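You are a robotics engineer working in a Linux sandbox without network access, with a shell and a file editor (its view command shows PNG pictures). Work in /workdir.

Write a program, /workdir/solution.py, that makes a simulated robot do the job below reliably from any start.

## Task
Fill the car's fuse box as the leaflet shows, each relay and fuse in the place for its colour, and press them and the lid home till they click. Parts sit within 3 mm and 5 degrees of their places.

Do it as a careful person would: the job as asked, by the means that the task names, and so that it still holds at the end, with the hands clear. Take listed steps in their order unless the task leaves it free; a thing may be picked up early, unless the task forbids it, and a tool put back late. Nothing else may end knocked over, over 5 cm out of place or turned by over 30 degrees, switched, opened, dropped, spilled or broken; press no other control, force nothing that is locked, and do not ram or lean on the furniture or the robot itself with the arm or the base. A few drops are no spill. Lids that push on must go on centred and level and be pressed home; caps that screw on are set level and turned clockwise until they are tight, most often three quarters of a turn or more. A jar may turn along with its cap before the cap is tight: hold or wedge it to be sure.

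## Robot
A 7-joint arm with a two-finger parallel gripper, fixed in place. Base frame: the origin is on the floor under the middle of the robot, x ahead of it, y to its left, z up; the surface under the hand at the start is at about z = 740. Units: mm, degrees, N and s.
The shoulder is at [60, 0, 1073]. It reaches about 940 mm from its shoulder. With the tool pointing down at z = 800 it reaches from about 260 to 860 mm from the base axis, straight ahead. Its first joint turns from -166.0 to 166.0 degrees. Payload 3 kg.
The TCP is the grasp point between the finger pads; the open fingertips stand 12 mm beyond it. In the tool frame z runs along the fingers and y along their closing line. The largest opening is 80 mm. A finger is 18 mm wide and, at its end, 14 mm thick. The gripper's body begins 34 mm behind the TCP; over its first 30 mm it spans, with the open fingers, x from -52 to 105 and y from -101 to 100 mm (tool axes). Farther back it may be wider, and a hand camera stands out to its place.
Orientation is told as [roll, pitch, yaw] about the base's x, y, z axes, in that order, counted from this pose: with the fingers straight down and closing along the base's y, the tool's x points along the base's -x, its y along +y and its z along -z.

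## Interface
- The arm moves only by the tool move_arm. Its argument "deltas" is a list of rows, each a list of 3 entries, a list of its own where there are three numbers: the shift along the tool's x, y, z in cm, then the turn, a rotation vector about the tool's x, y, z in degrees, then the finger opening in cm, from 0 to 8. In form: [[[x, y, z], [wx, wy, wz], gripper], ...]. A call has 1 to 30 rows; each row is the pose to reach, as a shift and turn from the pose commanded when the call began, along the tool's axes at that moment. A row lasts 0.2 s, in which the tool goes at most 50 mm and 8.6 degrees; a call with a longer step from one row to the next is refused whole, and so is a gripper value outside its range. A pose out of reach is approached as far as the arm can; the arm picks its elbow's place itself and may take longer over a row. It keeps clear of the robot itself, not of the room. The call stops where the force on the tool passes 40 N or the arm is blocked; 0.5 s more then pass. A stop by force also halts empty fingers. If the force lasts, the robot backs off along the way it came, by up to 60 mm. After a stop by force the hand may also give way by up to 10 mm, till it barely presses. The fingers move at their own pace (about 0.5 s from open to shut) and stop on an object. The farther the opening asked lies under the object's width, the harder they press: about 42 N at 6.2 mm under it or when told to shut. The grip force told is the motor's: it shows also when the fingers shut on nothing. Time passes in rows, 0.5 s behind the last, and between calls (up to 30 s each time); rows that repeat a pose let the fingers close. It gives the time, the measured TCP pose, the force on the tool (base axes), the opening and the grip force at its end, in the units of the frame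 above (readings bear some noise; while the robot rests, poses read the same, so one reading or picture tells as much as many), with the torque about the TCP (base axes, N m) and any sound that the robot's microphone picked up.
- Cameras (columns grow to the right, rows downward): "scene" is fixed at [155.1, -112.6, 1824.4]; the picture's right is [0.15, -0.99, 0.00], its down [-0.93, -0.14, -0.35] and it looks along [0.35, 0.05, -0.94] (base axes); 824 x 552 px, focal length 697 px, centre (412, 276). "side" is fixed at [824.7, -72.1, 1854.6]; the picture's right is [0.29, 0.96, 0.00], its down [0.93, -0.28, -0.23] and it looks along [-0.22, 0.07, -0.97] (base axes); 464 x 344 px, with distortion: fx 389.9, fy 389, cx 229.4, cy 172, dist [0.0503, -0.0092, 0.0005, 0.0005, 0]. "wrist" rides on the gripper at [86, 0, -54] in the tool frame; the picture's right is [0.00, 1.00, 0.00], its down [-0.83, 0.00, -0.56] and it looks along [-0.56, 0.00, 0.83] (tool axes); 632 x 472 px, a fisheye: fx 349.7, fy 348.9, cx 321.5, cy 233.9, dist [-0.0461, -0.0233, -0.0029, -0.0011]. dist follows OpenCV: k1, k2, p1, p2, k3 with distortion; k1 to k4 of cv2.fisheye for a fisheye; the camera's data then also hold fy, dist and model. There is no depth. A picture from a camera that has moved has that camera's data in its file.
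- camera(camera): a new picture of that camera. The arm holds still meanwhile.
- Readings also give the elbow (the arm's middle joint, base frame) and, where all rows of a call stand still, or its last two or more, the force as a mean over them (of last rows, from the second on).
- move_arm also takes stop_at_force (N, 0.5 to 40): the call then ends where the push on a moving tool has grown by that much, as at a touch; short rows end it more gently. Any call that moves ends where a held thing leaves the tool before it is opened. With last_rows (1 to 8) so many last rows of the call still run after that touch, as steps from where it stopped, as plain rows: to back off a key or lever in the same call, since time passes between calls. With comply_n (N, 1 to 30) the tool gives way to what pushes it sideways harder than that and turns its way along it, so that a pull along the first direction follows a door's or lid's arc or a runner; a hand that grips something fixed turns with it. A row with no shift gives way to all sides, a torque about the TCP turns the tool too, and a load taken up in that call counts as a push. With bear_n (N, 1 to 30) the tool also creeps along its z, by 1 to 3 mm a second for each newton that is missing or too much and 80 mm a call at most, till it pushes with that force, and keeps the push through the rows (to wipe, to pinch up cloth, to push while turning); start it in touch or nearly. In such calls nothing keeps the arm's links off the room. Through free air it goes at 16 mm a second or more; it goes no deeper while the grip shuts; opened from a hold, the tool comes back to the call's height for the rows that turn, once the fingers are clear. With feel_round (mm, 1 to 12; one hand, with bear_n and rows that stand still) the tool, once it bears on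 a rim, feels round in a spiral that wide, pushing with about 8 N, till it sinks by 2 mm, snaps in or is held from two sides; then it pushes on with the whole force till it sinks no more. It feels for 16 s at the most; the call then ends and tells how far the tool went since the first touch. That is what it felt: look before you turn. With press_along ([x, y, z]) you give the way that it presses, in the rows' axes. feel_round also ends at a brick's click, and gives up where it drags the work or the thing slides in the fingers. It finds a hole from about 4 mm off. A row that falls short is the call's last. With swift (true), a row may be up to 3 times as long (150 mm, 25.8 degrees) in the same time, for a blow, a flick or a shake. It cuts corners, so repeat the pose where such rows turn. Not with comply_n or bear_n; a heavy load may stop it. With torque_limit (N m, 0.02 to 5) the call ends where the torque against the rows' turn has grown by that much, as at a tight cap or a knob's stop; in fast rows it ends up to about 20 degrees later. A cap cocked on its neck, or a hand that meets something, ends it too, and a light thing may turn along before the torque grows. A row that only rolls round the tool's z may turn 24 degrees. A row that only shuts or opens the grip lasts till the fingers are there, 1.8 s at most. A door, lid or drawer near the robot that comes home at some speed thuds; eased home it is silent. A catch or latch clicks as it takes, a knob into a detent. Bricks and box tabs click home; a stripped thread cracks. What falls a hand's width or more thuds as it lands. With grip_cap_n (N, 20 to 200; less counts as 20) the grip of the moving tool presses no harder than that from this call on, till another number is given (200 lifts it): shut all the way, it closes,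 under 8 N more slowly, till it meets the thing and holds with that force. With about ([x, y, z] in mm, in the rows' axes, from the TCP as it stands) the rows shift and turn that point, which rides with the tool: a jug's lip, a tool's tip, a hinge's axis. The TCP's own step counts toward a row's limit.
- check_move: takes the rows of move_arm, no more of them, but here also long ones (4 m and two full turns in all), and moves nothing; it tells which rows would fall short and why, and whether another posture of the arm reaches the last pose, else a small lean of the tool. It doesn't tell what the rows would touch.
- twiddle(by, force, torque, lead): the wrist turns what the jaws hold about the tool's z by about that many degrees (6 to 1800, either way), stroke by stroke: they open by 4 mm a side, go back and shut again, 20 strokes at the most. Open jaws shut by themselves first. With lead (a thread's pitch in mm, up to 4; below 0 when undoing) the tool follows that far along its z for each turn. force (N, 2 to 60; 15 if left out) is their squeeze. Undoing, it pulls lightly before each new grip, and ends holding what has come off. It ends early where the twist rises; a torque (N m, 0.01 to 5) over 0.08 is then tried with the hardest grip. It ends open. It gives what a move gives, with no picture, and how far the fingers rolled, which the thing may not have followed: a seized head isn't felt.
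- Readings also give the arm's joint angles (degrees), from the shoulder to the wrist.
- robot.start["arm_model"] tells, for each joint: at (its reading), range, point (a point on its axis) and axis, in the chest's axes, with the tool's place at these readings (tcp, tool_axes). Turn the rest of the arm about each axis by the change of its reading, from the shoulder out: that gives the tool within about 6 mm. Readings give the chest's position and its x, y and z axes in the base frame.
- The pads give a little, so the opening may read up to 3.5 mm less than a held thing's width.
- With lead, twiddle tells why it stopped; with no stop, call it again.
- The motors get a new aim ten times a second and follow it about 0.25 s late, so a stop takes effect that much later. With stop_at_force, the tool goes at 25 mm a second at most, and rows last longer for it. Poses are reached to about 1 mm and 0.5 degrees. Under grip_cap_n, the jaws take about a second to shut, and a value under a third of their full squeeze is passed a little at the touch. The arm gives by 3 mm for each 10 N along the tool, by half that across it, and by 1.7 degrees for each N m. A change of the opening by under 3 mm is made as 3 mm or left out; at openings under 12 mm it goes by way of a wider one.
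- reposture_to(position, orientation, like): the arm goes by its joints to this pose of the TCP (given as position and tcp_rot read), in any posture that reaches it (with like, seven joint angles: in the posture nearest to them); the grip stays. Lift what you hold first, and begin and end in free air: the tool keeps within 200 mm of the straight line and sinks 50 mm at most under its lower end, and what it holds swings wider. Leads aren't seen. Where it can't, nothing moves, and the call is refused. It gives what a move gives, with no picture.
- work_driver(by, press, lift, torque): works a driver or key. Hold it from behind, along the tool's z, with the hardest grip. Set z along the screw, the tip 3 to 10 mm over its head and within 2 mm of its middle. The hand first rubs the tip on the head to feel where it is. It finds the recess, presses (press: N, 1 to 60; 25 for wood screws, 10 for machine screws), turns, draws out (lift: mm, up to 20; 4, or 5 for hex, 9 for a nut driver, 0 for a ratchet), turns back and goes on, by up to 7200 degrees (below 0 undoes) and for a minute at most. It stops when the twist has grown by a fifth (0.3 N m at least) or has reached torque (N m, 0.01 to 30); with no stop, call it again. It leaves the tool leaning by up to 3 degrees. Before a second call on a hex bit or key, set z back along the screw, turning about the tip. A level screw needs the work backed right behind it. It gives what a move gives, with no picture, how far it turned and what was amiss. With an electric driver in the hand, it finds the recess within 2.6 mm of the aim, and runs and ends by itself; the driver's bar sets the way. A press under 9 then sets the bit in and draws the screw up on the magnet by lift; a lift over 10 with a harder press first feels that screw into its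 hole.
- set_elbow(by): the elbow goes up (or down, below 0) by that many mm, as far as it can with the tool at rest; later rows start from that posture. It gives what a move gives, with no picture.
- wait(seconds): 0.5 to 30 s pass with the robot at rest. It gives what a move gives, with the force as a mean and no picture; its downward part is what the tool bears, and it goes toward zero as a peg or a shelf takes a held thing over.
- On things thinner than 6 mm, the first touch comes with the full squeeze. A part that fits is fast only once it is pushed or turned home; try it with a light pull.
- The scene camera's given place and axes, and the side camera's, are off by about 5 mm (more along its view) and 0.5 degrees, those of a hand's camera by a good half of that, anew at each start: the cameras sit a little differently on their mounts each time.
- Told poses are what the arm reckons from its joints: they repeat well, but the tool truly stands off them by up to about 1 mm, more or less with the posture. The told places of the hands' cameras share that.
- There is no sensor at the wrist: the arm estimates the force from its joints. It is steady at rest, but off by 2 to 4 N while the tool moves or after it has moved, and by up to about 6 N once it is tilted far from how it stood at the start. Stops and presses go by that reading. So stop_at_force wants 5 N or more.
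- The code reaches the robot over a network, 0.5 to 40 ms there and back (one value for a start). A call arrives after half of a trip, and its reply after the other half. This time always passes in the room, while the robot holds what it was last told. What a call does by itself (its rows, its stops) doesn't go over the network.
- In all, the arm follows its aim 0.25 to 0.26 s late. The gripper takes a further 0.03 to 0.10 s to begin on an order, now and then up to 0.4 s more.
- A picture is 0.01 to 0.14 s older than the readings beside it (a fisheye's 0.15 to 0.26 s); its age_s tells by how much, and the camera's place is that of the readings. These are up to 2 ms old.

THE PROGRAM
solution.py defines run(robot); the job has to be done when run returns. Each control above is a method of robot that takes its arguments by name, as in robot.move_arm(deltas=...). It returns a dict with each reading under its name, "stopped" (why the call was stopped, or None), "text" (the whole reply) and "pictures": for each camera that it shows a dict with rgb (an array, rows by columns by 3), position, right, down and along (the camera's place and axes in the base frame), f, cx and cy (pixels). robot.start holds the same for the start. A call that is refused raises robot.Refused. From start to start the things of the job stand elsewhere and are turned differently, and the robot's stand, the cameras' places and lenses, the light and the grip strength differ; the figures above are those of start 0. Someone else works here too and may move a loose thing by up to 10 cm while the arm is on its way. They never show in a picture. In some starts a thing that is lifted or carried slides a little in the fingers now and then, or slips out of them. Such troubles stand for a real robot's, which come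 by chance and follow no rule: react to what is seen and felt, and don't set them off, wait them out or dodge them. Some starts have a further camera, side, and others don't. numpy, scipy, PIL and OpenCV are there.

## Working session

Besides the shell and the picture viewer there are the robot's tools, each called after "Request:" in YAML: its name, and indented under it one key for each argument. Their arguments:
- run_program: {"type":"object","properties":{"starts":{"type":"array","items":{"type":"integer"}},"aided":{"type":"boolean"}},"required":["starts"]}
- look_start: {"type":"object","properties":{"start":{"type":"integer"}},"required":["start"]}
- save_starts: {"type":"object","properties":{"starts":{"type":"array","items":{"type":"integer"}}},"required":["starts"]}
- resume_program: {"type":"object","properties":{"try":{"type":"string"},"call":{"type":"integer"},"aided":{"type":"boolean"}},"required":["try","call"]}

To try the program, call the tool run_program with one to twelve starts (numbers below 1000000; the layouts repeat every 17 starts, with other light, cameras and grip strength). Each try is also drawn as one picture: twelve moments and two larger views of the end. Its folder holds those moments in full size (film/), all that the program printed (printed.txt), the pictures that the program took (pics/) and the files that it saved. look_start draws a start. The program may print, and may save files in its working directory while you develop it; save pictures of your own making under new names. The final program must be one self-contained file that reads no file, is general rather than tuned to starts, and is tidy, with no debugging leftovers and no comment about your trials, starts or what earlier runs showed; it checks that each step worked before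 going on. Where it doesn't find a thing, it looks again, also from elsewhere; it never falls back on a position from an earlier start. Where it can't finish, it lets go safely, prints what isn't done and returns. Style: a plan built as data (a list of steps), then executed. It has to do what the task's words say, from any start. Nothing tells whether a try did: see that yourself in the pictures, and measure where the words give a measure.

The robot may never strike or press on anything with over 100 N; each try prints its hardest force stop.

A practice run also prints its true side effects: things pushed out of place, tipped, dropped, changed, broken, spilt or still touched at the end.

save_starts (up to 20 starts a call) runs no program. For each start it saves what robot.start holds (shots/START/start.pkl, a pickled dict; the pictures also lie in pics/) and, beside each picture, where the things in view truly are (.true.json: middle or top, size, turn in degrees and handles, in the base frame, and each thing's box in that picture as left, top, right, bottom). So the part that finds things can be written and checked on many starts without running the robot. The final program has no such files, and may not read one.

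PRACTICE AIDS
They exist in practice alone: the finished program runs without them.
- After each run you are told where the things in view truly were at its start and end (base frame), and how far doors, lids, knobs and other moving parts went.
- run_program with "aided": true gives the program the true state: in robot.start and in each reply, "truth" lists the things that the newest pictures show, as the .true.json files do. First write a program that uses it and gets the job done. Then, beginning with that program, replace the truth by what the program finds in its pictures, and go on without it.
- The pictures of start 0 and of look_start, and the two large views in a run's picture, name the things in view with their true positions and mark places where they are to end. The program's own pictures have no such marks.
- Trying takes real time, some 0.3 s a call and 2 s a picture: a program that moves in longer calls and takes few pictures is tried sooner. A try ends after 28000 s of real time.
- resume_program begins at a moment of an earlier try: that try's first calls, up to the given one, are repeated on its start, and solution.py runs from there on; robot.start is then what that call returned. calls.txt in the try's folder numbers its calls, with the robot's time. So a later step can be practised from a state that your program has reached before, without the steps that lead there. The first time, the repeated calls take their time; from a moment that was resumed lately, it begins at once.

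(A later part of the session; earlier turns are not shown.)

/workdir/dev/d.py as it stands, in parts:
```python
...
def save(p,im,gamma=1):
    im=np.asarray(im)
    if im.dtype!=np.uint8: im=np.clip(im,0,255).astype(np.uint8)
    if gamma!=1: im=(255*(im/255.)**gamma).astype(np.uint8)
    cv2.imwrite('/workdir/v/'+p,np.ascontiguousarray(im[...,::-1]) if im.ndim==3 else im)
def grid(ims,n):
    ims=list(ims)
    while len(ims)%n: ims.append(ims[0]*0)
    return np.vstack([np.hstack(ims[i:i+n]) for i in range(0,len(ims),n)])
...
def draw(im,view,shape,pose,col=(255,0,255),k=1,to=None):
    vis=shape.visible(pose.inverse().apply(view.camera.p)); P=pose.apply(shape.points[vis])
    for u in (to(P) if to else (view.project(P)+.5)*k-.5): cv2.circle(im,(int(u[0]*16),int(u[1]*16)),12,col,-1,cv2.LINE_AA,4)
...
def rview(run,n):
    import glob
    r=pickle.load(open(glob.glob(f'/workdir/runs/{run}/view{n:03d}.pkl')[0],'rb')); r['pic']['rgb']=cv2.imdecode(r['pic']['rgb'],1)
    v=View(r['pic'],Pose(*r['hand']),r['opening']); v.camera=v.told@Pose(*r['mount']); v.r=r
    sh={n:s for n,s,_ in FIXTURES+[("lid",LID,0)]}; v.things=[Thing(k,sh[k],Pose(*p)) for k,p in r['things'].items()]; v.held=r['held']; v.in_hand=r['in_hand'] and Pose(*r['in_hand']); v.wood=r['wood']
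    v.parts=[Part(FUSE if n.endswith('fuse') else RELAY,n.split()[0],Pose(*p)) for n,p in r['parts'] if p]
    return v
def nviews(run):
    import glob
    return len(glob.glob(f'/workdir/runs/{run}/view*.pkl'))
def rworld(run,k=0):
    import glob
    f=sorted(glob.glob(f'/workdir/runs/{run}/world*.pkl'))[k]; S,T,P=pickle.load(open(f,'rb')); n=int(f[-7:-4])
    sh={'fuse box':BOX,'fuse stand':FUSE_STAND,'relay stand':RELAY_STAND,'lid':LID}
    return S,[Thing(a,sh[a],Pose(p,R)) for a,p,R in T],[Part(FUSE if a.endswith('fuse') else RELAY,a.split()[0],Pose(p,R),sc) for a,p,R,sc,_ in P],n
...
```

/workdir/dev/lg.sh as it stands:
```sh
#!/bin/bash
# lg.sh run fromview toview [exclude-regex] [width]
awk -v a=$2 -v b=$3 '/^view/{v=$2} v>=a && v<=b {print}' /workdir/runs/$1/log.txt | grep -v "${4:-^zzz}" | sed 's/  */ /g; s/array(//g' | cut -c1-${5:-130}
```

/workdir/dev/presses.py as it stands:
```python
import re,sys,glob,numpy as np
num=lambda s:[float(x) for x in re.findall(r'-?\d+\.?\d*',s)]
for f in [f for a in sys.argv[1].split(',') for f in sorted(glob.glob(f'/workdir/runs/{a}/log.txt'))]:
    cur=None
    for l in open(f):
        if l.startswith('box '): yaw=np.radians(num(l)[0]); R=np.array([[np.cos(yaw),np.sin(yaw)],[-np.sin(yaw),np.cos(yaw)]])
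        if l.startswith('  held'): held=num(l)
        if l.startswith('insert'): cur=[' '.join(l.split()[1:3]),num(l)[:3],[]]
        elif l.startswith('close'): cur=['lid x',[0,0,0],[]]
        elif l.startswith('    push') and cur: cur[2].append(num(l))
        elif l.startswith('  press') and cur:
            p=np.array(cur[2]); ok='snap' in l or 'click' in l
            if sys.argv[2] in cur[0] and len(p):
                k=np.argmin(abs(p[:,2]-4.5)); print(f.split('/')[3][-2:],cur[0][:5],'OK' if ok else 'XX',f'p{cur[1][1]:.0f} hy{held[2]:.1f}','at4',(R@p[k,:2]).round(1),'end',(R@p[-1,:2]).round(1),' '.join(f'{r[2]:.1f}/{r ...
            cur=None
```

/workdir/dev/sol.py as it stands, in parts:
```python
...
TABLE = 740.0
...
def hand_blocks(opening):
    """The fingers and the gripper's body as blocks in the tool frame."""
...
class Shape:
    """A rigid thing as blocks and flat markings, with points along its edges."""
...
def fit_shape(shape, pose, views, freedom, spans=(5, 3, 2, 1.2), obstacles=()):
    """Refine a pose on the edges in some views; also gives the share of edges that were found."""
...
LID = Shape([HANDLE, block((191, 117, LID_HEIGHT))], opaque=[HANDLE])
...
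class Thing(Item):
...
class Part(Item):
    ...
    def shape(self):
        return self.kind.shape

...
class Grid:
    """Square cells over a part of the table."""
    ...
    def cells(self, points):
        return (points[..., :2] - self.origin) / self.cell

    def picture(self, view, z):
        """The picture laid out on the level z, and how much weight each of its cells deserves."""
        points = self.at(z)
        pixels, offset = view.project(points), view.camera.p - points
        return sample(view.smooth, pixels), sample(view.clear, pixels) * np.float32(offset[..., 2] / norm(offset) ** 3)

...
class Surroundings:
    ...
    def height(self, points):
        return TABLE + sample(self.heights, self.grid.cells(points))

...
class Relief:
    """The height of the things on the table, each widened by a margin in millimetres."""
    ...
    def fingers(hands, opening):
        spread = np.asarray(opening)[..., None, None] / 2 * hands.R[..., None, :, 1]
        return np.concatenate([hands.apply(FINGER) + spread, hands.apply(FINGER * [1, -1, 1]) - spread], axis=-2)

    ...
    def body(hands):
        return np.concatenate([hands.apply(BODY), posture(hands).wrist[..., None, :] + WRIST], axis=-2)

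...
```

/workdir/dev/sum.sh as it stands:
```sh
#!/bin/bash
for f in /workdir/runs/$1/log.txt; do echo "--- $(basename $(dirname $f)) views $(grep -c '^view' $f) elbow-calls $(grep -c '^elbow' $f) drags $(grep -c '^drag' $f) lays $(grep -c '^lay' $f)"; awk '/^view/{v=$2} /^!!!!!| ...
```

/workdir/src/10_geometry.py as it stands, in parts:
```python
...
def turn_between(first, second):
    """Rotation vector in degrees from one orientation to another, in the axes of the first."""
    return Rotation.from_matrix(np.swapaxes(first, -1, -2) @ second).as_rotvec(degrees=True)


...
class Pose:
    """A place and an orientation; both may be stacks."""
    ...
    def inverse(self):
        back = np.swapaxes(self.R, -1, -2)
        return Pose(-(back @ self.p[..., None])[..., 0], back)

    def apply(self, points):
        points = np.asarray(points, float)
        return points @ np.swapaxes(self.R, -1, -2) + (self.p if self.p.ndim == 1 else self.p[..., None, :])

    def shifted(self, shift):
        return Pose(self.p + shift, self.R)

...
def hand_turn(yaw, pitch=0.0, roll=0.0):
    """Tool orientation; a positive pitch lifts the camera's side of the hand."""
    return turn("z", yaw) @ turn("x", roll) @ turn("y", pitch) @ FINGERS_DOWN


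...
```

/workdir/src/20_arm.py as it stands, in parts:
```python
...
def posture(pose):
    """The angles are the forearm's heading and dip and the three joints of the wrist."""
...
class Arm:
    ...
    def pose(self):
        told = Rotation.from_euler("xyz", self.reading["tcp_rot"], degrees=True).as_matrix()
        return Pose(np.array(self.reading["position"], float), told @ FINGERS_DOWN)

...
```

```bash
cd /workdir; dev/sum.sh '022_*'; python3 dev/presses.py '022_start23' orange | sed 's/  */ /g' | cut -c1-170; python3 dev/presses.py '022_*' ' ' | grep -c OK;  python3 dev/presses.py '022_*' ' ' | grep XX | sed 's/  */ /g' | cut -c1-120; grep -h '  press' runs/022_*/log.txt | sed 's/[][]/ /g' | awk '/snap|click/{printf "%.1f\n",$4}' | sort -n | awk '{a[NR]=$1} END{print a[1],a[int(NR/2)],a[NR-4],a[NR-3],a[NR-2],a[NR-1],a[NR]}'; grep -h '  press' runs/02*/log.txt | grep -o "\['.*'\]" | sort | uniq -c
```

```text
--- 022_start17 views 120 elbow-calls 18 drags 0 lays 8
16: the arm stopped on its way (stopped in row 5: the held thing left the tool; the commanded pose is now the 
29: the hand met something beside the blue relay [ 734.2 -133.1 783.2] [-0.7 -0.5 -0.7] 0.4
31: the hand met something beside the blue relay [ 734.8 -129.9 764.6] [-0.6 -2.2 -1. ] -39.26
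33: the hand met something beside the blue relay [ 732.2 -135.8 769.4] [-1.5 -1.3 -1.5] 3.57
58: the blue fuse has slid in the fingers [581.8 86.6 832.1] [ 0. -1.1 -0.5] 24.51
78: the green fuse has slid in the fingers [581.6 23.7 831.4] [ 0.4 -0.5 0.7] 25.86
80: the green fuse has slid in the fingers [582.1 24. 832.1] [-0.5 -0.6 -1.3] 27.86
82: the green fuse has slid in the fingers [581.7 23.7 831.4] [-1.9 -0.7 -1.6] 28.87
92: the red fuse has slid in the fingers [581.7 -12.6 828.5] [-0.7 -2. -1.2] 27.13
96: the fingers missed the green fuse [695.4 383.5 753.1] [ 0.3 -1.1 -0.3] 22.48
102: the green fuse was not where it had been [692.1 263.4 973.7] [-0.9 -1.7 -0.8] -14.62
--- 022_start20 views 100 elbow-calls 19 drags 2 lays 8
72: the green fuse has slid in the fingers [ 582.2 -127.5 831.8] [ 0.3 0.1 -0.2] -28.8
--- 022_start23 views 98 elbow-calls 11 drags 1 lays 8
56: the orange fuse did not click [556.8 454. 826.9] [-1.6 0.4 1.2] 9.25
--- 022_start24 views 107 elbow-calls 17 drags 1 lays 9
83: the fingers missed the green fuse [488.9 359.7 756.1] [-2.1 -2.4 2.1] -9.64
89: the green fuse was not where it had been [540.7 250.4 975.3] [-0.2 0.1 0.5] 5.38
--- 022_start25 views 130 elbow-calls 24 drags 2 lays 10
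47: the blue fuse has slid in the fingers [582.4 -12.8 831.8] [ 0.8 0.6 -0.3] -40.03
56: the orange fuse did not click [583.2 -35.6 830.1] [ 0.8 0.9 -0.1] -52.67
62: the orange fuse was not where it had been [ 464.3 -51.4 1028.1] [0.2 0.5 1.8] 21.3
91: the fuse stand is not where it was [703.6 281.4 827.1] [ 1.2 0.3 -0.2] -8.79
--- 022_start26 views 169 elbow-calls 30 drags 3 lays 10
14: the lid met something where it was to stand [292.9 395.7 810.4] [ 0.5 0.1 -1.7] -36.79
16: the lid met something where it was to stand [210.8 455.2 810.7] [-0.2 -1.8 -2.8] -51.29
18: the lid met something where it was to stand [370.5 247.4 810.2] [ 1.1 -0.2 -1.1] -22.16
20: the lid met something where it was to stand [119. 533.2 810.1] [1.6 0.3 1.7] -54.78
31: the arm stopped on its way (stopped in row 5: the held thing left the tool; the commanded pose is now the 
119: the hand met something beside the yellow fuse [366.3 705.8 773.5] [ 0.3 -2.6 -0.1] -24.01
121: the hand met something beside the yellow fuse [365.8 705.2 775.2] [-0.3 -0.9 0.4] -26.38
123: the hand met something beside the yellow fuse [362.3 704. 775.1] [ 1.6 -0.6 -0.7] -15.43
130: no red fuse is to be seen [479.1 483. 839.4] [-0.1 -0.2 -1.1] 3.8
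145: put down 11.6
23 orang XX p0 hy-1.0 at4 [-0.1 0.2] end [-0.1 -0.1] 9.4/4 8.0/6 6.0/6 5.1/10 4.1/12 3.6/14 0.9/14 0.9/18 0.8/22 0.8/24
23 orang OK p0 hy-0.6 at4 [-0.4 -0.2] end [-0.3 0.4] 10.7/3 9.1/5 7.9/8 6.0/7 4.8/10 4.2/13 3.9/17 3.8/20 1.2/18 1.2/23 1.2/25
23 orang OK p-6 hy-1.0 at4 [0.3 0. ] end [0.6 0.1] 10.9/4 9.5/6 6.7/6 6.1/9 5.2/13 4.9/15 4.6/18 0.4/16
84
23 orang XX p0 hy-1.0 at4 [-0.1 0.2] end [-0.1 -0.1] 9.4/4 8.0/6 6.0/6 5.1/10 4.1/12 3.6/14 0.9/14 0.9/18 0.8/22 0.8/24
-1.6 0.1 1.2 1.6 1.7 2.4 2.4
    173 ['snap']
```

```bash
cd /workdir; dev/lg.sh 022_start23 53 58 '^elbow\|^check' 125 | grep -v 'push.* -\?[0-3]\.[0-9]*\]$' | sed 's/ t [0-9.]* elbow.*//'; echo; dev/lg.sh 022_start26 12 22 '^elbow\|^check' 125 | sed 's/ t [0-9.]* elbow.*//'
```

```text
view 53 [432.7 540.7 889.9] [110. -0. 0.]
view 54 [435. 534.2 858. ] [136. -0. 0.]
measure orange fuse 2 0.61 [436.74 539.54 770.9 ] [ 2.04 5.28 -3.09] [ 0. -0. 1.]
measure yellow fuse 2 0.69 [461.53 503.79 745.46] [ 1.09 1.66 -1.77] [-0.97 0.25 0.06]
take orange fuse 200.0 0.29 [136. 0. 0.] short 0.0 off [ 0.26 -0.04 -0.35]
 width 28.5 for 29.0 [-1. 1.3 1.5]
view 55 [478.8 374.7 853.5] [146. 0. 0.]
 held orange fuse 0.79 [ 0.78 -0.98 6. ] [ 1.04 -0.98 -2.19] [-0.86 0.1 0.49] 0.0
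view 56 [557.2 454.1 826.9] [116. 0. -1.]
 box 0.73 [ 0.44 -0.03 0.17] [ 0.5 -0.21 -0.04]
 held orange fuse 0.71 [ 0.56 -0.96 5.73] [-0.22 0.03 -0.27] [-0.16 0.44 -0.49] 0.0
insert orange fuse [116. 0. -1.] [557.03 453.83 801.61]
 push [0.17 0.17 7.99] [-0.8 1. 6.5]
 push [-0.03 0.17 5.99] [-1.8 0.9 6.1]
 push [0.17 0.27 5.09] [-2.6 0.1 9.6]
 push [0.17 0.17 4.09] [-1.3 1.4 11.7]
 push [0.27 0.17 3.59] [-2.3 0.5 14.2]
 push [-0.13 -0.03 0.89] [ 0.1 3.5 13.5]
 push [-0.13 -0.03 0.89] [-0.7 2.4 17.5]
 push [-0.13 -0.03 0.79] [-0.4 2.8 22.4]
 push [-0.13 -0.03 0.79] [-1.1 2.3 24.3]
 push [-0.13 0.07 0.79] [ 0.7 4. 20.3]
 push [-0.13 0.07 0.79] [-0.8 2.7 24.1]
 push [-0.13 0.07 0.69] [-2.1 1.4 28. ]
 push [-0.13 0.07 0.69] [-1.1 2.7 30.8]
 push [-0.13 0.07 0.69] [-1.3 2.1 26. ]
 push [-0.13 0.07 0.69] [-0.9 2.6 30.7]
 push [-0.13 0.07 0.69] [-2.1 1.5 34.3]
 press [-0.13 0.07 0.69] [-2.1 1.5 34.3] 28.5 [] None
!!!!! the orange fuse did not click [556.8 454. 826.9] [-1.6 0.4 1.2] 9.25
view 57 [477.2 374. 851.4] [146. -0. -1.]
 held orange fuse 0.79 [ 0.65 -1.19 5.92] [-0.13 -0.2 -0.08] [ 0.11 -0.19 0.05] 0.0
view 58 [557.5 454. 826.3] [116. 0. -0.]
 box 0.72 [ 0.21 0.1 -0.25] [ 0.44 -0.11 0.03]
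 held orange fuse 0.68 [ 0.78 -0.55 5.63] [ 0.13 0.64 -0.29] [ 0.02 -0.06 0.02] 0.0
insert orange fuse [116. 0. -1.] [556.39 453.05 801.22]
 push [0.21 0.45 9.08] [-1.5 0. 5.3]
 push [0.01 0.35 7.88] [-1.2 0.3 7.6]
 push [-0.09 0.15 5.98] [-1.8 -0.1 7.4]
 push [-0.29 0.25 4.78] [-3.3 -0.9 10.4]
 push [-0.29 0.05 4.18] [-2.2 -0.1 13.3]
 push [-0.19 0.15 3.88] [-3.3 -1.2 17.4]
 push [-0.09 0.15 3.78] [-2.3 -0.1 20.3]
 push [0.21 0.45 1.18] [-0.3 1.7 17.6]
 push [0.21 0.45 1.18] [-0.9 1.3 23. ]
 push [0.21 0.45 1.18] [-0.2 -0.3 24.7]
 push [0.21 0.45 1.18] [ 0.3 2.4 25.8]
 press [0.21 0.45 1.18] [ 0.7 2.5 19.4] 28.5 ['snap'] None
===== press the yellow fuse home

view 12 [809.7 345.4 886. ] [ 52. -16. -0.]
lid 0.64 [815.05 350.3 747.42] [ 0. -0. 1.]
take lid 200.0 0.62 [ 53. -16. -0.] short 0.0 off [ 0.3 0.06 -0.24]
 width 13.7 for 13.7 [-0.5 -1.6 0.4]
view 13 [814.9 350.4 846.6] [ 52. -16. -0.]
 held lid 0.68 [17.82 0.66 60.92] [-0.18 0.66 -0.47] [0.38 0.11 0.2 ]
view 14 [294.5 396.1 833.6] [135. -16. -0.]
 held lid 0.49 [16.81 1.58 58.87] [-1.01 0.92 -2.06] [ 1.94 -1.4 0.11]
park [294.47 395.76 740. ] 135.0 short 12.18
!!!!! the lid met something where it was to stand [292.9 395.7 810.4] [ 0.5 0.1 -1.7] -36.79
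view 15 [291.3 394.8 845.6] [135. -15. -2.]
 held lid 0.48 [17.2 3.19 58.26] [ 0.39 1.61 -0.61] [1.4 0.38 0.03]
view 16 [211.5 454.4 830.2] [150. -15. -4.]
 held lid 0.28 [16.7 2.86 57.34] [-0.5 -0.33 -0.92] [-0.08 -0.62 -0.17]
park [213.45 454.81 740. ] 150.0 short 13.94
!!!!! the lid met something where it was to stand [210.8 455.2 810.7] [-0.2 -1.8 -2.8] -51.29
view 17 [209.5 452.6 845.5] [150. -15. -4.]
 held lid 0.33 [16.17 2.38 55.44] [-0.53 -0.47 -1.89] [-0.27 -0.25 0.01]
view 18 [372.2 248.7 827.4] [135. -15. -4.]
 held lid 0.43 [15.34 2.35 53.02] [-0.83 -0.03 -2.42] [ 0.51 -0.33 0.22]
park [373.67 248.22 740. ] 135.0 short 18.0
!!!!! the lid met something where it was to stand [370.5 247.4 810.2] [ 1.1 -0.2 -1.1] -22.16
view 19 [368.2 246.2 844.7] [135. -14. -4.]
 held lid 0.48 [15.18 3.25 50.91] [-0.16 0.89 -2.11] [ 1.33 0.26 -0.46]
view 20 [119. 535.5 823.9] [150. -14. -6.]
 held lid 0.34 [14.77 3.36 49.93] [-0.4 0.11 -0.98] [ 0.56 -0.39 0.42]
park [122.48 536.37 740. ] 150.0 short 21.0
!!!!! the lid met something where it was to stand [119. 533.2 810.1] [1.6 0.3 1.7] -54.78
view 21 [ 146. 418.8 1027.4] [79. -1. 0.]
view 22 [ 334. 330.2 1027.1] [51. -0. 0.]
```

```bash
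cd /workdir/dev; export OMP_NUM_THREADS=1 OPENBLAS_NUM_THREADS=1; cat > t33.py <<'E'
from d import *
run=sys.argv[1]; ims=[]
for n in eval(sys.argv[2]):
    v=rview(run,n); t=[t for t in v.r['truth'] if 'lid' in t['name']]
    est=v.hand@v.in_hand if v.in_hand else None
    print(n,v.held,[(x['centre'],x['yaw'],x['tilt']) for x in t], est.apply([0,0,32.25]), v.hand.inverse().apply(t[0]['centre']) if t else '')
    im=v.rgb.copy(); draw(im,v,LID,est); ims.append(im)
save('a.png',grid(ims[:2],2))
E
python3 t33.py 022_start26 '[13,14,15,16,20,21,28]'; ./lg.sh 022_start26 29 33 '^elbow\|^check' 125 | sed 's/ t [0-9.]* elbow.*//'
```

```text
13 lid [([815.0, 350.0, 816.0], -127.0, 0)] [815.   350.27 814.88] [ 8.89 -0.17 29.28]
14 lid [([295.0, 397.0, 796.0], -45.0, 0)] [294.33 395.86 802.37] [10.22 -0.8  36.19]
15 lid [([293.0, 395.0, 808.0], -45.0, 1)] [292.67 394.76 816.62] [10.83  0.23 36.05]
16 lid [([213.0, 456.0, 793.0], -30.0, 2)] [213.17 454.5  801.65] [10.08  0.5  35.87]
20 lid [([121.0, 538.0, 787.0], -29.0, 3)] [121.79 536.08 803.02] [ 9.56  0.72 35.78]
21 lid [([143.0, 411.0, 992.0], -101.0, 13)] [ 144.49  412.1  1008.54] [ 8.54  1.3  35.33]
28 lid [([355.0, 733.0, 988.0], 31.0, 12)] [ 353.63  730.5  1011.2 ] [ 9.48 -1.17 42.01]
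view 29 [ 346.5 673.6 1029.6] [146. -0. -0.]
view 30 [ 296.6 652.1 1029.2] [81. -0. 0.]
view 31 [ 256.2 687.4 1030. ] [16. -0. 0.]
box -44.96 [0.53, 0.44]
search [('white relay', [651., 161., 750.]), 0.42), ('black relay', [ 783., 1133., 754.]), 0.38), ('blue relay', [615., 311.,
!!!!! the arm stopped on its way (stopped in row 5: the held thing left the tool; the commanded pose is now the measured one)
view 32 [ 146.7 420.9 1029.8] [78. -0. -0.]
view 33 [ 334.4 330.6 1029.8] [50. -0. 0.]
```

View /workdir/v/a.png

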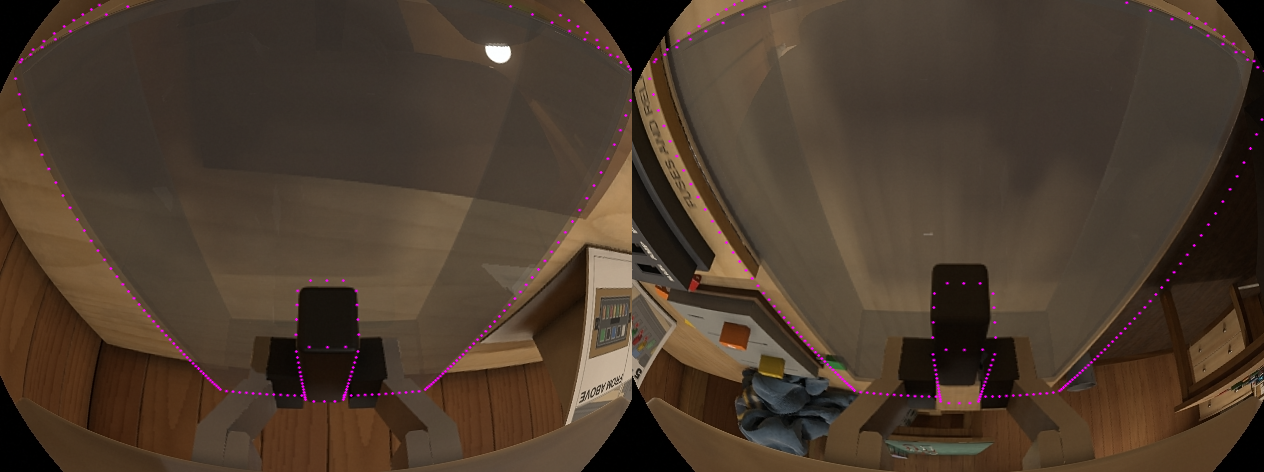

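```bash
cd /workdir/dev; export OMP_NUM_THREADS=1 OPENBLAS_NUM_THREADS=1; ./lg.sh 022_start17 28 35 '^elbow\|^check' 125 | sed 's/ t [0-9.]* elbow.*//';  ./lg.sh 022_start26 118 126 '^elbow\|^check' 125 | sed 's/ t [0-9.]* elbow.*//'; cat sheet.py; cat > t34.py <<'E'
from d import *
for run,ns,name,c in (('022_start17',range(28,36),'blue relay',(733,-133,756)),('022_start26',range(118,126),'yellow fuse',(369,774,744))):
    for n in ns:
        t=[t for t in rview(run,n).r['truth'] if t['name']==name and t['centre'][2]<780]; print(n,[(x['centre'],x['yaw'],x['tilt']) for x in t])
E
python3 t34.py
```

```text
view 28 [ 735.6 -121.9 868.7] [84. -0. 0.]
view 29 [ 728.3 -144.1 825.9] [-112. 30. -0.]
measure blue relay 2 0.72 [ 735.72 -127.9 753.57] [-0.17 0.92 -0.34] [-0.94 -0.01 -0.34]
take blue relay 200.0 0.67 [-113. 42. 0.] short 27.46 off [ 0.53 -0.26 27.46]
!!!!! the hand met something beside the blue relay [ 734.2 -133.1 783.2] [-0.7 -0.5 -0.7] 0.4
view 30 [ 735.1 -134.6 870.8] [-96. 0. -1.]
view 31 [ 731.8 -132. 836.5] [ 48. -10. 1.]
measure blue relay 2 0.72 [ 735.52 -128.32 754.54] [-0.2 -0.42 0.97] [-0.94 0. -0.35]
take blue relay 200.0 1.15 [ 48. -10. 0.] short 3.5 off [ 0.21 -0.56 3.5 ]
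!!!!! the hand met something beside the blue relay [ 734.8 -129.9 764.6] [-0.6 -2.2 -1. ] -39.26
view 32 [ 740. -123.4 871.2] [44. 0. 0.]
view 33 [ 727.2 -146.5 827.5] [-112. 30. -0.]
measure blue relay 2 0.72 [ 735.81 -127.94 753.39] [ 0.29 0.38 -1.15] [-0.94 -0.01 -0.34]
take blue relay 200.0 1.29 [-112. 30. 0.] short 13.71 off [-0.62 -0.44 13.71]
!!!!! the hand met something beside the blue relay [ 732.2 -135.8 769.4] [-1.5 -1.3 -1.5] 3.57
view 34 [ 736.6 -133.9 869.6] [-96. -0. -0.]
view 35 [ 736.9 -128.4 832.9] [28. 1. -0.]
measure blue relay 2 0.71 [ 735.75 -127.92 753.78] [-0.06 0.02 0.39] [-0.94 -0. -0.35]
take blue relay 200.0 1.65 [ 68. -10. -6.] short 0.0 off [-0.08 0.09 0.87]
 width 27.3 for 30.65 [-0.3 -1.2 -0.2]
view 118 [370.1 712. 860.4] [ 2. 0. -0.]
view 119 [368.9 710.7 828.5] [172. -10. 0.]
measure yellow fuse 2 0.66 [364.74 706.46 745.14] [ 0.65 -6. 0.45] [-1. 0. 0.]
take yellow fuse 200.0 0.79 [172. -10. 0.] short 19.32 off [ 0.19 -0.44 19.32]
!!!!! the hand met something beside the yellow fuse [366.3 705.8 773.5] [ 0.3 -2.6 -0.1] -24.01
view 120 [357.7 706.1 861.1] [-179. 0. -0.]
view 121 [369.8 703.7 829.1] [162. -10. -0.]
measure yellow fuse 2 0.71 [364.77 706.32 744.97] [ 0.03 -0.14 -0.17] [-1. 0. 0.]
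take yellow fuse 200.0 2.07 [162. -10. 0.] short 21.02 off [ 0.06 0.39 21.02]
!!!!! the hand met something beside the yellow fuse [365.8 705.2 775.2] [-0.3 -0.9 0.4] -26.38
view 122 [358.5 707.3 860.4] [162. 0. -0.]
view 123 [362.6 702.8 827.2] [142. 0. -0.]
measure yellow fuse 2 0.74 [364.29 706.49 744.69] [-0.48 0.17 -0.28] [-1. 0. 0.]
take yellow fuse 200.0 2.74 [142. 0. 0.] short 22.3 off [ 0.01 0.06 22.3 ]
!!!!! the hand met something beside the yellow fuse [362.3 704. 775.1] [ 1.6 -0.6 -0.7] -15.43
view 124 [358.9 711.2 860.3] [142. 0. 0.]
view 125 [371.7 705. 827.5] [172. 0. 0.]
measure yellow fuse 2 0.74 [364.48 706.24 744.9 ] [ 0.19 -0.25 0.21] [-1. 0. 0.]
take yellow fuse 200.0 2.66 [172. 0. 0.] short 0.0 off [ 0.01 0.03 -0.3 ]
 width 28.9 for 32.37 [-1.8 -0.2 0. ]
view 126 [304. 392.5 845.2] [119. 0. 0.]
 held yellow fuse 0.57 [-9.87 -0.52 6.09] [-1.66 -0.52 -1.6 ] [-3.28 2.73 1.32] 0.09
lay yellow fuse 0.81 [120. 5. 5.] short 0.0
from d import *
ims=[]
for n in eval(sys.argv[2]):
    v=rview(sys.argv[1],n); im=(255*(v.rgb/255.)**.8).astype(np.uint8)
    if len(sys.argv)>3:
        for t in v.things: draw(im,v,t.shape,v.hand@v.in_hand if t.name==v.held else t.pose,(0,255,255))
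        for t in v.parts: draw(im,v,t.shape,t.pose,(255,0,255))
    cv2.putText(im,str(n),(40,30),0,.8,(255,255,255),2); ims.append(cv2.resize(im,None,fx=.8,fy=.8,interpolation=cv2.INTER_AREA))
save('a.png',grid(ims,3))
28 [([733.0, -133.0, 756.0], 68.0, 110)]
29 [([733.0, -133.0, 756.0], 68.0, 110)]
30 [([733.0, -133.0, 756.0], 68.0, 110)]
31 [([733.0, -133.0, 756.0], 68.0, 110)]
32 [([733.0, -133.0, 756.0], 68.0, 110)]
33 [([733.0, -133.0, 756.0], 68.0, 110)]
34 [([733.0, -133.0, 756.0], 68.0, 110)]
35 [([733.0, -133.0, 756.0], 68.0, 110)]
118 [([358.0, 706.0, 744.0], -178.0, 90)]
119 [([358.0, 706.0, 744.0], -178.0, 90)]
120 [([358.0, 706.0, 744.0], -178.0, 90)]
121 [([358.0, 706.0, 744.0], -178.0, 90)]
122 [([358.0, 706.0, 744.0], -178.0, 90)]
123 [([358.0, 706.0, 744.0], -178.0, 90)]
124 [([358.0, 706.0, 744.0], -178.0, 90)]
125 [([358.0, 706.0, 744.0], -178.0, 90)]
```

```bash
cd /workdir/dev; export OMP_NUM_THREADS=1 OPENBLAS_NUM_THREADS=1; cat > t35.py <<'E'
from d import *
ims=[]
for run,n,p,ang,op in (('022_start17',28,[734.2,-133.1,783.2],(-113,42,0),40),('022_start26',122,[362.3,704,775.1],(142,0,0),46)):
    v=rview(run,n); S=rworld(run,-1 if n>100 else 0)[0]; hand=Pose(np.array(p),hand_turn(*ang))
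    G=Grid(hand.p,140,.55); a,_=G.picture(v,TABLE+10); a=np.clip(255*(a/255)**.8,0,255).astype(np.uint8)
    for P,col in ((Relief.fingers(hand,op),(255,0,255)),(Relief.body(hand),(0,255,255))):
        for q in P[P[:,2]<(768 if col[0] else 800)]: cv2.circle(a,tuple(np.int32(G.cells(q))),1,col,-1)
    for t in v.things:
        for q in t.pose.apply(t.shape.points): cv2.circle(a,tuple(np.int32(G.cells(q))),1,(255,255,0),-1)
    ims.append(a[::-1]); print([(t.name,t.pose.p,round(t.pose.yaw,1)) for t in v.things],[(t['name'],t['centre'],t['yaw']) for t in v.r['truth'] if 'stand' in t['name']])
save('a.png',np.hstack(ims))
E
python3 t35.py
```

```text
[('box', array([605.2 ,  19.69, 740.  ]), -90.0), ('fuse stand', array([615.21, 279.87, 740.  ]), 90.0), ('relay stand', array([ 629.83, -265.01,  740.  ]), -90.1), ('lid', array([383.8 , 481.26, 740.  ]), -0.4)] []
[('box', array([484.82, 512.32, 740.  ]), -44.7), ('fuse stand', array([353.58,  42.74, 740.  ]), 135.0), ('relay stand', array([703.06, 328.82, 740.  ]), -45.1), ('lid', array([236.81, 446.25, 740.  ]), -59.6)] [('fuse stand', [279.0, 669.0, 751.0], -53.0)]
```

View /workdir/v/a.png

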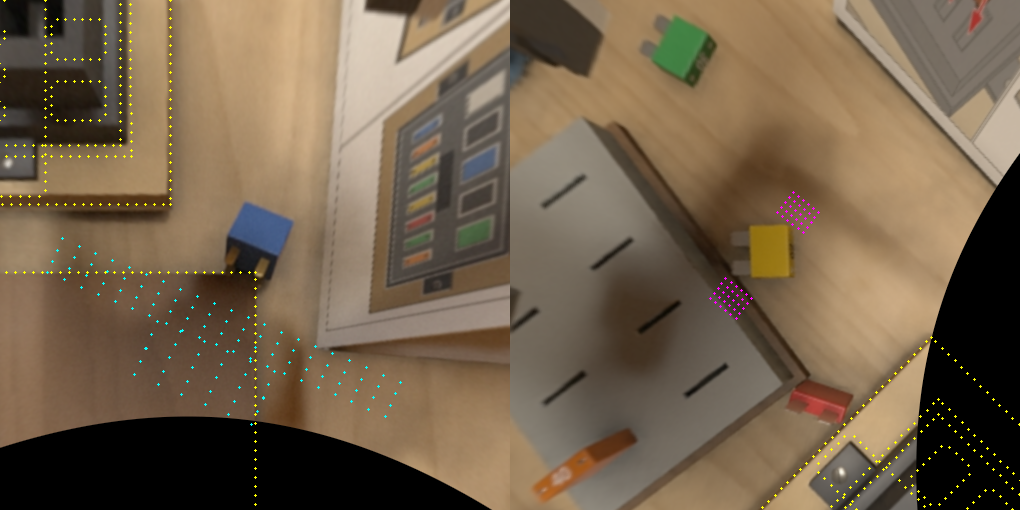

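```bash
cd /workdir/dev; export OMP_NUM_THREADS=1 OPENBLAS_NUM_THREADS=1; grep '^found' ../runs/022_start26/log.txt | sed 's/  */ /g'; cat > t36.py <<'E'
from d import *
run='022_start17'
for n in range(nviews(run)):
    t=[t for t in rview(run,n).r['truth'] if 'leaflet' in t['name']]
    if t: print(t); break
S=rworld(run,-1)[0]
for p,ang in (([734.2,-133.1,783.2],(-113,42,0)),([734.8,-129.9,764.6],(48,-10,0)),([732.2,-135.8,769.4],(-112,30,0)),([734.8,-129.9,761],(68,-10,-6))):
    h=Pose(np.array(p),hand_turn(*ang)); B=Relief.body(h); g=B[:,2]-S.height(B); print(g.min().round(),B[g.argmin()], posture(h).angles.round())
print(S.height(np.array([[x,y,0] for y in (-150,-180,-200,-220) for x in range(750,870,15)],float)).reshape(4,-1).round()-740)
ims=[(255*(rview(run,n).rgb/255.)**.8).astype(np.uint8) for n in (29,35)]
save('a.png',np.hstack(ims))
E
python3 t36.py
```

```text
found box [486.45 513.15 740. ] -45.13 0.66
found fuse stand [310.54 703.99 740. ] 134.81 0.76
found relay stand [705.71 328.93 740. ] -45.12 0.84
found lid [814.5 349.6 747.86] 52.48 0.64
found box [483.94 512.07 740. ] -44.95 0.64
found fuse stand [307.51 702.52 740. ] 135.09 0.58
found relay stand [703.12 328.26 740. ] -45.02 0.68
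found box [484.08 511.73 740. ] -45.02 0.73
found fuse stand [352.87 43.86 740. ] 134.96 0.54
found relay stand [703.28 328.25 740. ] -45.03 0.85
found lid [ 64.75 340.45 736.95] 135.07 0.32
found lid [315.74 619.8 756.22] 37.26 0.6
found box [484.05 511.98 740. ] -45.02 0.64
found fuse stand [279.28 667.94 740. ] 126.94 0.79
found relay stand [703.47 328.2 740. ] -45.08 0.87
found lid [236.91 445.63 740.38] 120.08 0.6
[{'name': 'fuse box leaflet', 'centre': [881.0, 18.0, 873.0], 'size': [420.0, 193.0, 265.0], 'yaw': -94.0, 'tilt': 0, 'foot_top_z': [740.0, 1005.0]}]
38.0 [ 799.68 -159.78  829.88] [-19.  50.  57.  53.  53.]
10.0 [ 804.48 -158.18  803.64] [-12.  54.  16.  32. -73.]
20.0 [ 798.8  -159.69  810.27] [-16.  51.  44.  45.  62.]
-10.0 [ 824.43 -138.49  809.33] [-11.  55.  19.  28. -96.]
[[  0.   0.  27.  46.  63.  65.  68. 174.]
 [  0.   0.  24.  27.  25.  29.  54.  55.]
 [  0.   0.   0.   0.   0.   0.   0.   0.]
 [  0.   0.   0.   0.   0.   0.   0.   0.]]
```

View /workdir/v/a.png

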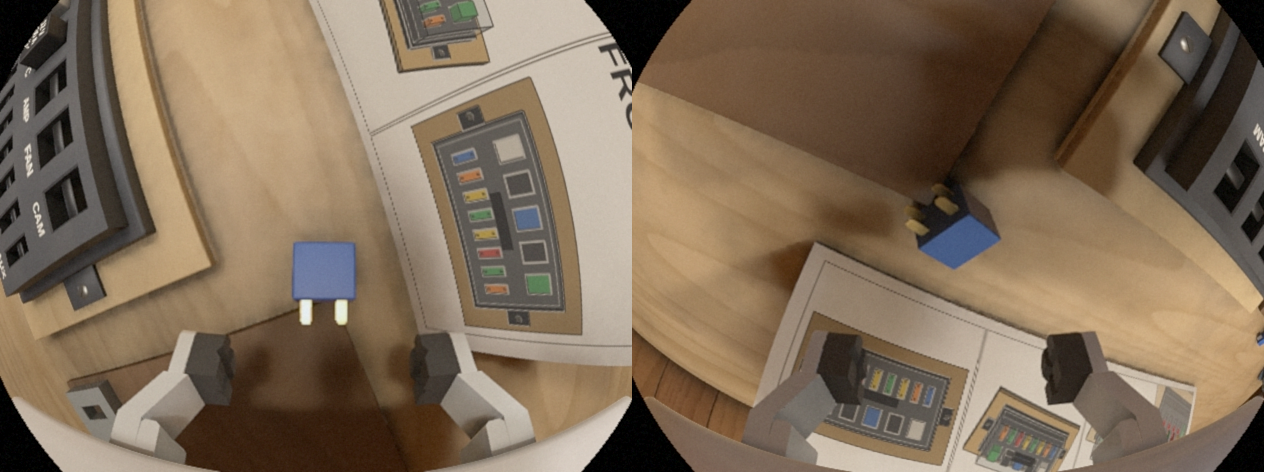

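```bash
cd /workdir/dev; f() { ./lg.sh $1 $2 $3 '^elbow\|^check\|push\|^  box' 135 | sed 's/ t [0-9.]* elbow.*//'; }; f 022_start17 77 84 | grep -v '^view'; f 022_start17 57 60 | grep -v '^view';  f 022_start17 91 94 | grep -v '^view'; echo; f 022_start25 53 62 | grep -v '^view';  ./lg.sh 022_start25 90 91 '^elbow' | sed 's/ t [0-9.]* elbow.*//'
```

```text
 held green fuse 0.77 [-6.62 0.5 11.75] [-1.24 0.5 1.05] [-0.53 0.23 0.02] 0.02
 held green fuse 0.69 [-4.87 0.23 10.64] [ 1.75 -0.27 -1.1 ] [-0.62 -0.86 -0.19] 0.16
!!!!! the green fuse has slid in the fingers [581.6 23.7 831.4] [ 0.4 -0.5 0.7] 25.86
 held green fuse 0.76 [-6.4 0.27 11.99] [ 0.22 -0.22 0.24] [-0.01 -0.23 0.25] 0.0
 held green fuse 0.69 [-5.37 0.26 11.22] [ 1.02 -0.01 -0.77] [-0.66 -0.13 -0.75] 0.19
!!!!! the green fuse has slid in the fingers [582.1 24. 832.1] [-0.5 -0.6 -1.3] 27.86
 held green fuse 0.77 [-6.38 0.32 11.74] [ 0.02 0.04 -0.25] [-0.09 0.16 -0.22] 0.0
 held green fuse 0.69 [-4.76 0.08 10.68] [ 1.62 -0.24 -1.06] [-0.59 -0.93 -0.18] 0.14
!!!!! the green fuse has slid in the fingers [581.7 23.7 831.4] [-1.9 -0.7 -1.6] 28.87
 held green fuse 0.76 [-6.58 0.35 12.06] [-0.2 0.03 0.32] [-0.04 0.3 -0.17] 0.0
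 held green fuse 0.69 [-5.2 0.3 10.81] [ 1.37 -0.05 -1.25] [-0.17 -1.09 0.01] 0.0
insert green fuse [90. -7. -1.] [581.17 23.22 806.84]
 press [ 0.33 0.18 -0.84] [-1.3 3.3 13.9] 28.7 ['snap'] None
===== press the yellow fuse home
 held blue fuse 0.79 [-7.73 0.17 11.78] [-2.54 0.17 1.99] [ 0.04 -1.65 0.14] 0.11
 held blue fuse 0.7 [-8.09 0.44 11.96] [-0.36 0.26 0.18] [-0.1 0.98 -0.03] 0.19
!!!!! the blue fuse has slid in the fingers [581.8 86.6 832.1] [ 0. -1.1 -0.5] 24.51
 held blue fuse 0.79 [-8.03 -0.07 11.78] [-0.3 -0.25 0. ] [-0.23 0.46 -0.26] 0.0
 held blue fuse 0.7 [-7.83 -0.04 11.97] [0.2 0.03 0.18] [0.18 0.11 0.33] 0.0
insert blue fuse [90. -5. -0.] [581.23 85.24 806.6 ]
 press [ 0.17 0.46 -0.7 ] [-2.5 3. 19.8] 28.7 ['snap'] None
===== press the orange fuse home
 held red fuse 0.78 [-1.16 0.37 8.15] [-1.9 0.37 -0.2 ] [0.18 1.38 0.77] 0.0
 held red fuse 0.72 [ 0.03 0.62 11.11] [1.19 0.25 2.96] [-0.2 -0.48 -0.84] 0.2
!!!!! the red fuse has slid in the fingers [581.7 -12.6 828.5] [-0.7 -2. -1.2] 27.13
 held red fuse 0.8 [-0.36 0.42 11.09] [0.8 0.05 2.93] [-0.13 -0.67 -0.46] 0.3
 held red fuse 0.7 [ 0.17 0.15 10.99] [ 0.54 -0.27 -0.1 ] [-0.11 0.16 -0.87] 0.0
insert red fuse [90. -1. 0.] [581.64 -10.46 806.39]
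 press [-0.84 -0.14 0.11] [ 2.8 -3.5 11.1] 28.7 ['snap'] None
===== press the green fuse home

measure orange fuse 2 0.72 [ 409.15 -310.76 792.55] [-0.66 -0.29 -1.76] [-1. -0. -0.]
take orange fuse 200.0 1.01 [-0. 78. 0.] short 0.0 off [ 0.09 -0.45 -0.15]
 width 28.3 for 29.0 [ 2.4 2.5 -4.1]
 held orange fuse 0.79 [-6.92 0.71 11.85] [-1.35 0.71 0.11] [0.5 2.23 0.25] 0.01
 held orange fuse 0.73 [-6.51 0.67 11.9 ] [ 0.42 -0.04 0.05] [ 0.07 -0.87 -0.24] 0.0
insert orange fuse [ 90. -14. 0.] [582.14 -36.41 805.67]
 met [ 0.26 -0.19 12.63] [0.2 1.2 0.1]
!!!!! the orange fuse did not click [583.2 -35.6 830.1] [ 0.8 0.9 -0.1] -52.67
measure orange fuse 2 0.31 [580.22 -37.31 795.48] [ -2.11 -11.31 -2.52] [-1. 0. 0.]
search [('orange fuse', [582., -49., 795.]), 0.75)]
!!!!! the orange fuse was not where it had been [ 464.3 -51.4 1028.1] [0.2 0.5 1.8] 21.3
view 90 [696.7 289.2 864.3] [99. 0. 0.]
view 91 [703.6 281.4 827.1] [80. -0. 0.]
check fuse stand 202 0.1 [0.48 1.81 0. ] 0.98
!!!!! the fuse stand is not where it was [703.6 281.4 827.1] [ 1.2 0.3 -0.2] -8.79
```

```bash
cd /workdir/dev; export OMP_NUM_THREADS=1 OPENBLAS_NUM_THREADS=1; grep '^found fuse' ../runs/022_start25/log.txt;  grep -h '^check' ../runs/02[12]*/log.txt | sed 's/ stand/_stand/' | awk '{print $2,$4}' | sort -k1,1 -k2,2n | awk '{n[$1]++; if(n[$1]<=9) s[$1]=s[$1]" "$2} END{for(k in s) print k,n[k],s[k]}'; python3 - <<'E'
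from d import *
run='022_start26'
for n in (14,15,16):
    v=rview(run,n); known=rview(run,13).in_hand
    seen=copy(v); seen.camera=v.hand.inverse()@v.camera; seen.clear=np.ones_like(v.clear)
    fingers=Thing("hand",Shape(hand_blocks(v.opening+1.5),step=40),Pose(np.zeros(3),np.eye(3)))
    t=[t for t in v.r['truth'] if 'lid' in t['name']][0]; print(n,'true',v.hand.inverse().apply(t['centre']))
    for s in (0,3.5,7,10.5):
        t0=time.time(); pose,q=fit_shape(LID,known.shifted(-s*v.hand.R[2]),[seen],np.array([1.0,0.5,1.0,1.0,3.0,1.0]),(4,3,2,1.2),[fingers]); print('  ',s,round(q,2),pose.apply([0,0,32.25]),turn_between(known.R,pose.R),round(time.time()-t0,2))
E
```

```text
found fuse stand [609.07 175.28 740.  ] 90.59 0.59
found fuse stand [653.72 184.01 740.  ] 78.08 0.81
relay_stand 76  0.51 0.54 0.54 0.54 0.56 0.56 0.57 0.57 0.57
lid 223  0.12 0.13 0.13 0.39 0.39 0.4 0.4 0.42 0.42
box 234  0.28 0.31 0.31 0.31 0.31 0.33 0.33 0.35 0.36
fuse_stand 94  0.1 0.5 0.5 0.51 0.51 0.52 0.55 0.56 0.57
14 true [10.22 -0.8  36.19]
   0 0.64 [ 9.84 -1.66 32.99] [-2.12 -0.55 -0.34] 0.02
   3.5 0.77 [10.58 -0.4  36.11] [0.27 0.13 0.31] 0.01
   7 0.8 [10.55 -0.28 36.42] [ 0.64 -0.2   0.11] 0.01
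   10.5 0.71 [10.58 -0.09 36.95] [ 1.18 -0.48 -0.08] 0.01
15 true [10.83  0.23 36.05]
   0 0.49 [10.07 -0.24 32.16] [ 0.13  0.32 -0.2 ] 0.02
   3.5 0.55 [10.4  -0.94 34.59] [-1.2  -0.16 -0.37] 0.01
   7 0.59 [10.54  0.4  36.85] [ 1.39 -0.5  -0.02] 0.01
   10.5 0.62 [10.65  0.35 37.11] [ 1.35 -0.32 -0.06] 0.01
16 true [10.08  0.5  35.87]
   0 0.41 [ 9.5  -2.04 30.19] [-3.51 -0.9  -0.47] 0.02
   3.5 0.77 [10.44  0.6  36.89] [ 2.07 -1.19  0.14] 0.02
   7 0.77 [10.44  0.6  36.9 ] [ 2.08 -1.2   0.14] 0.02
   10.5 0.77 [10.44  0.6  36.9 ] [ 2.08 -1.2   0.13] 0.02
```

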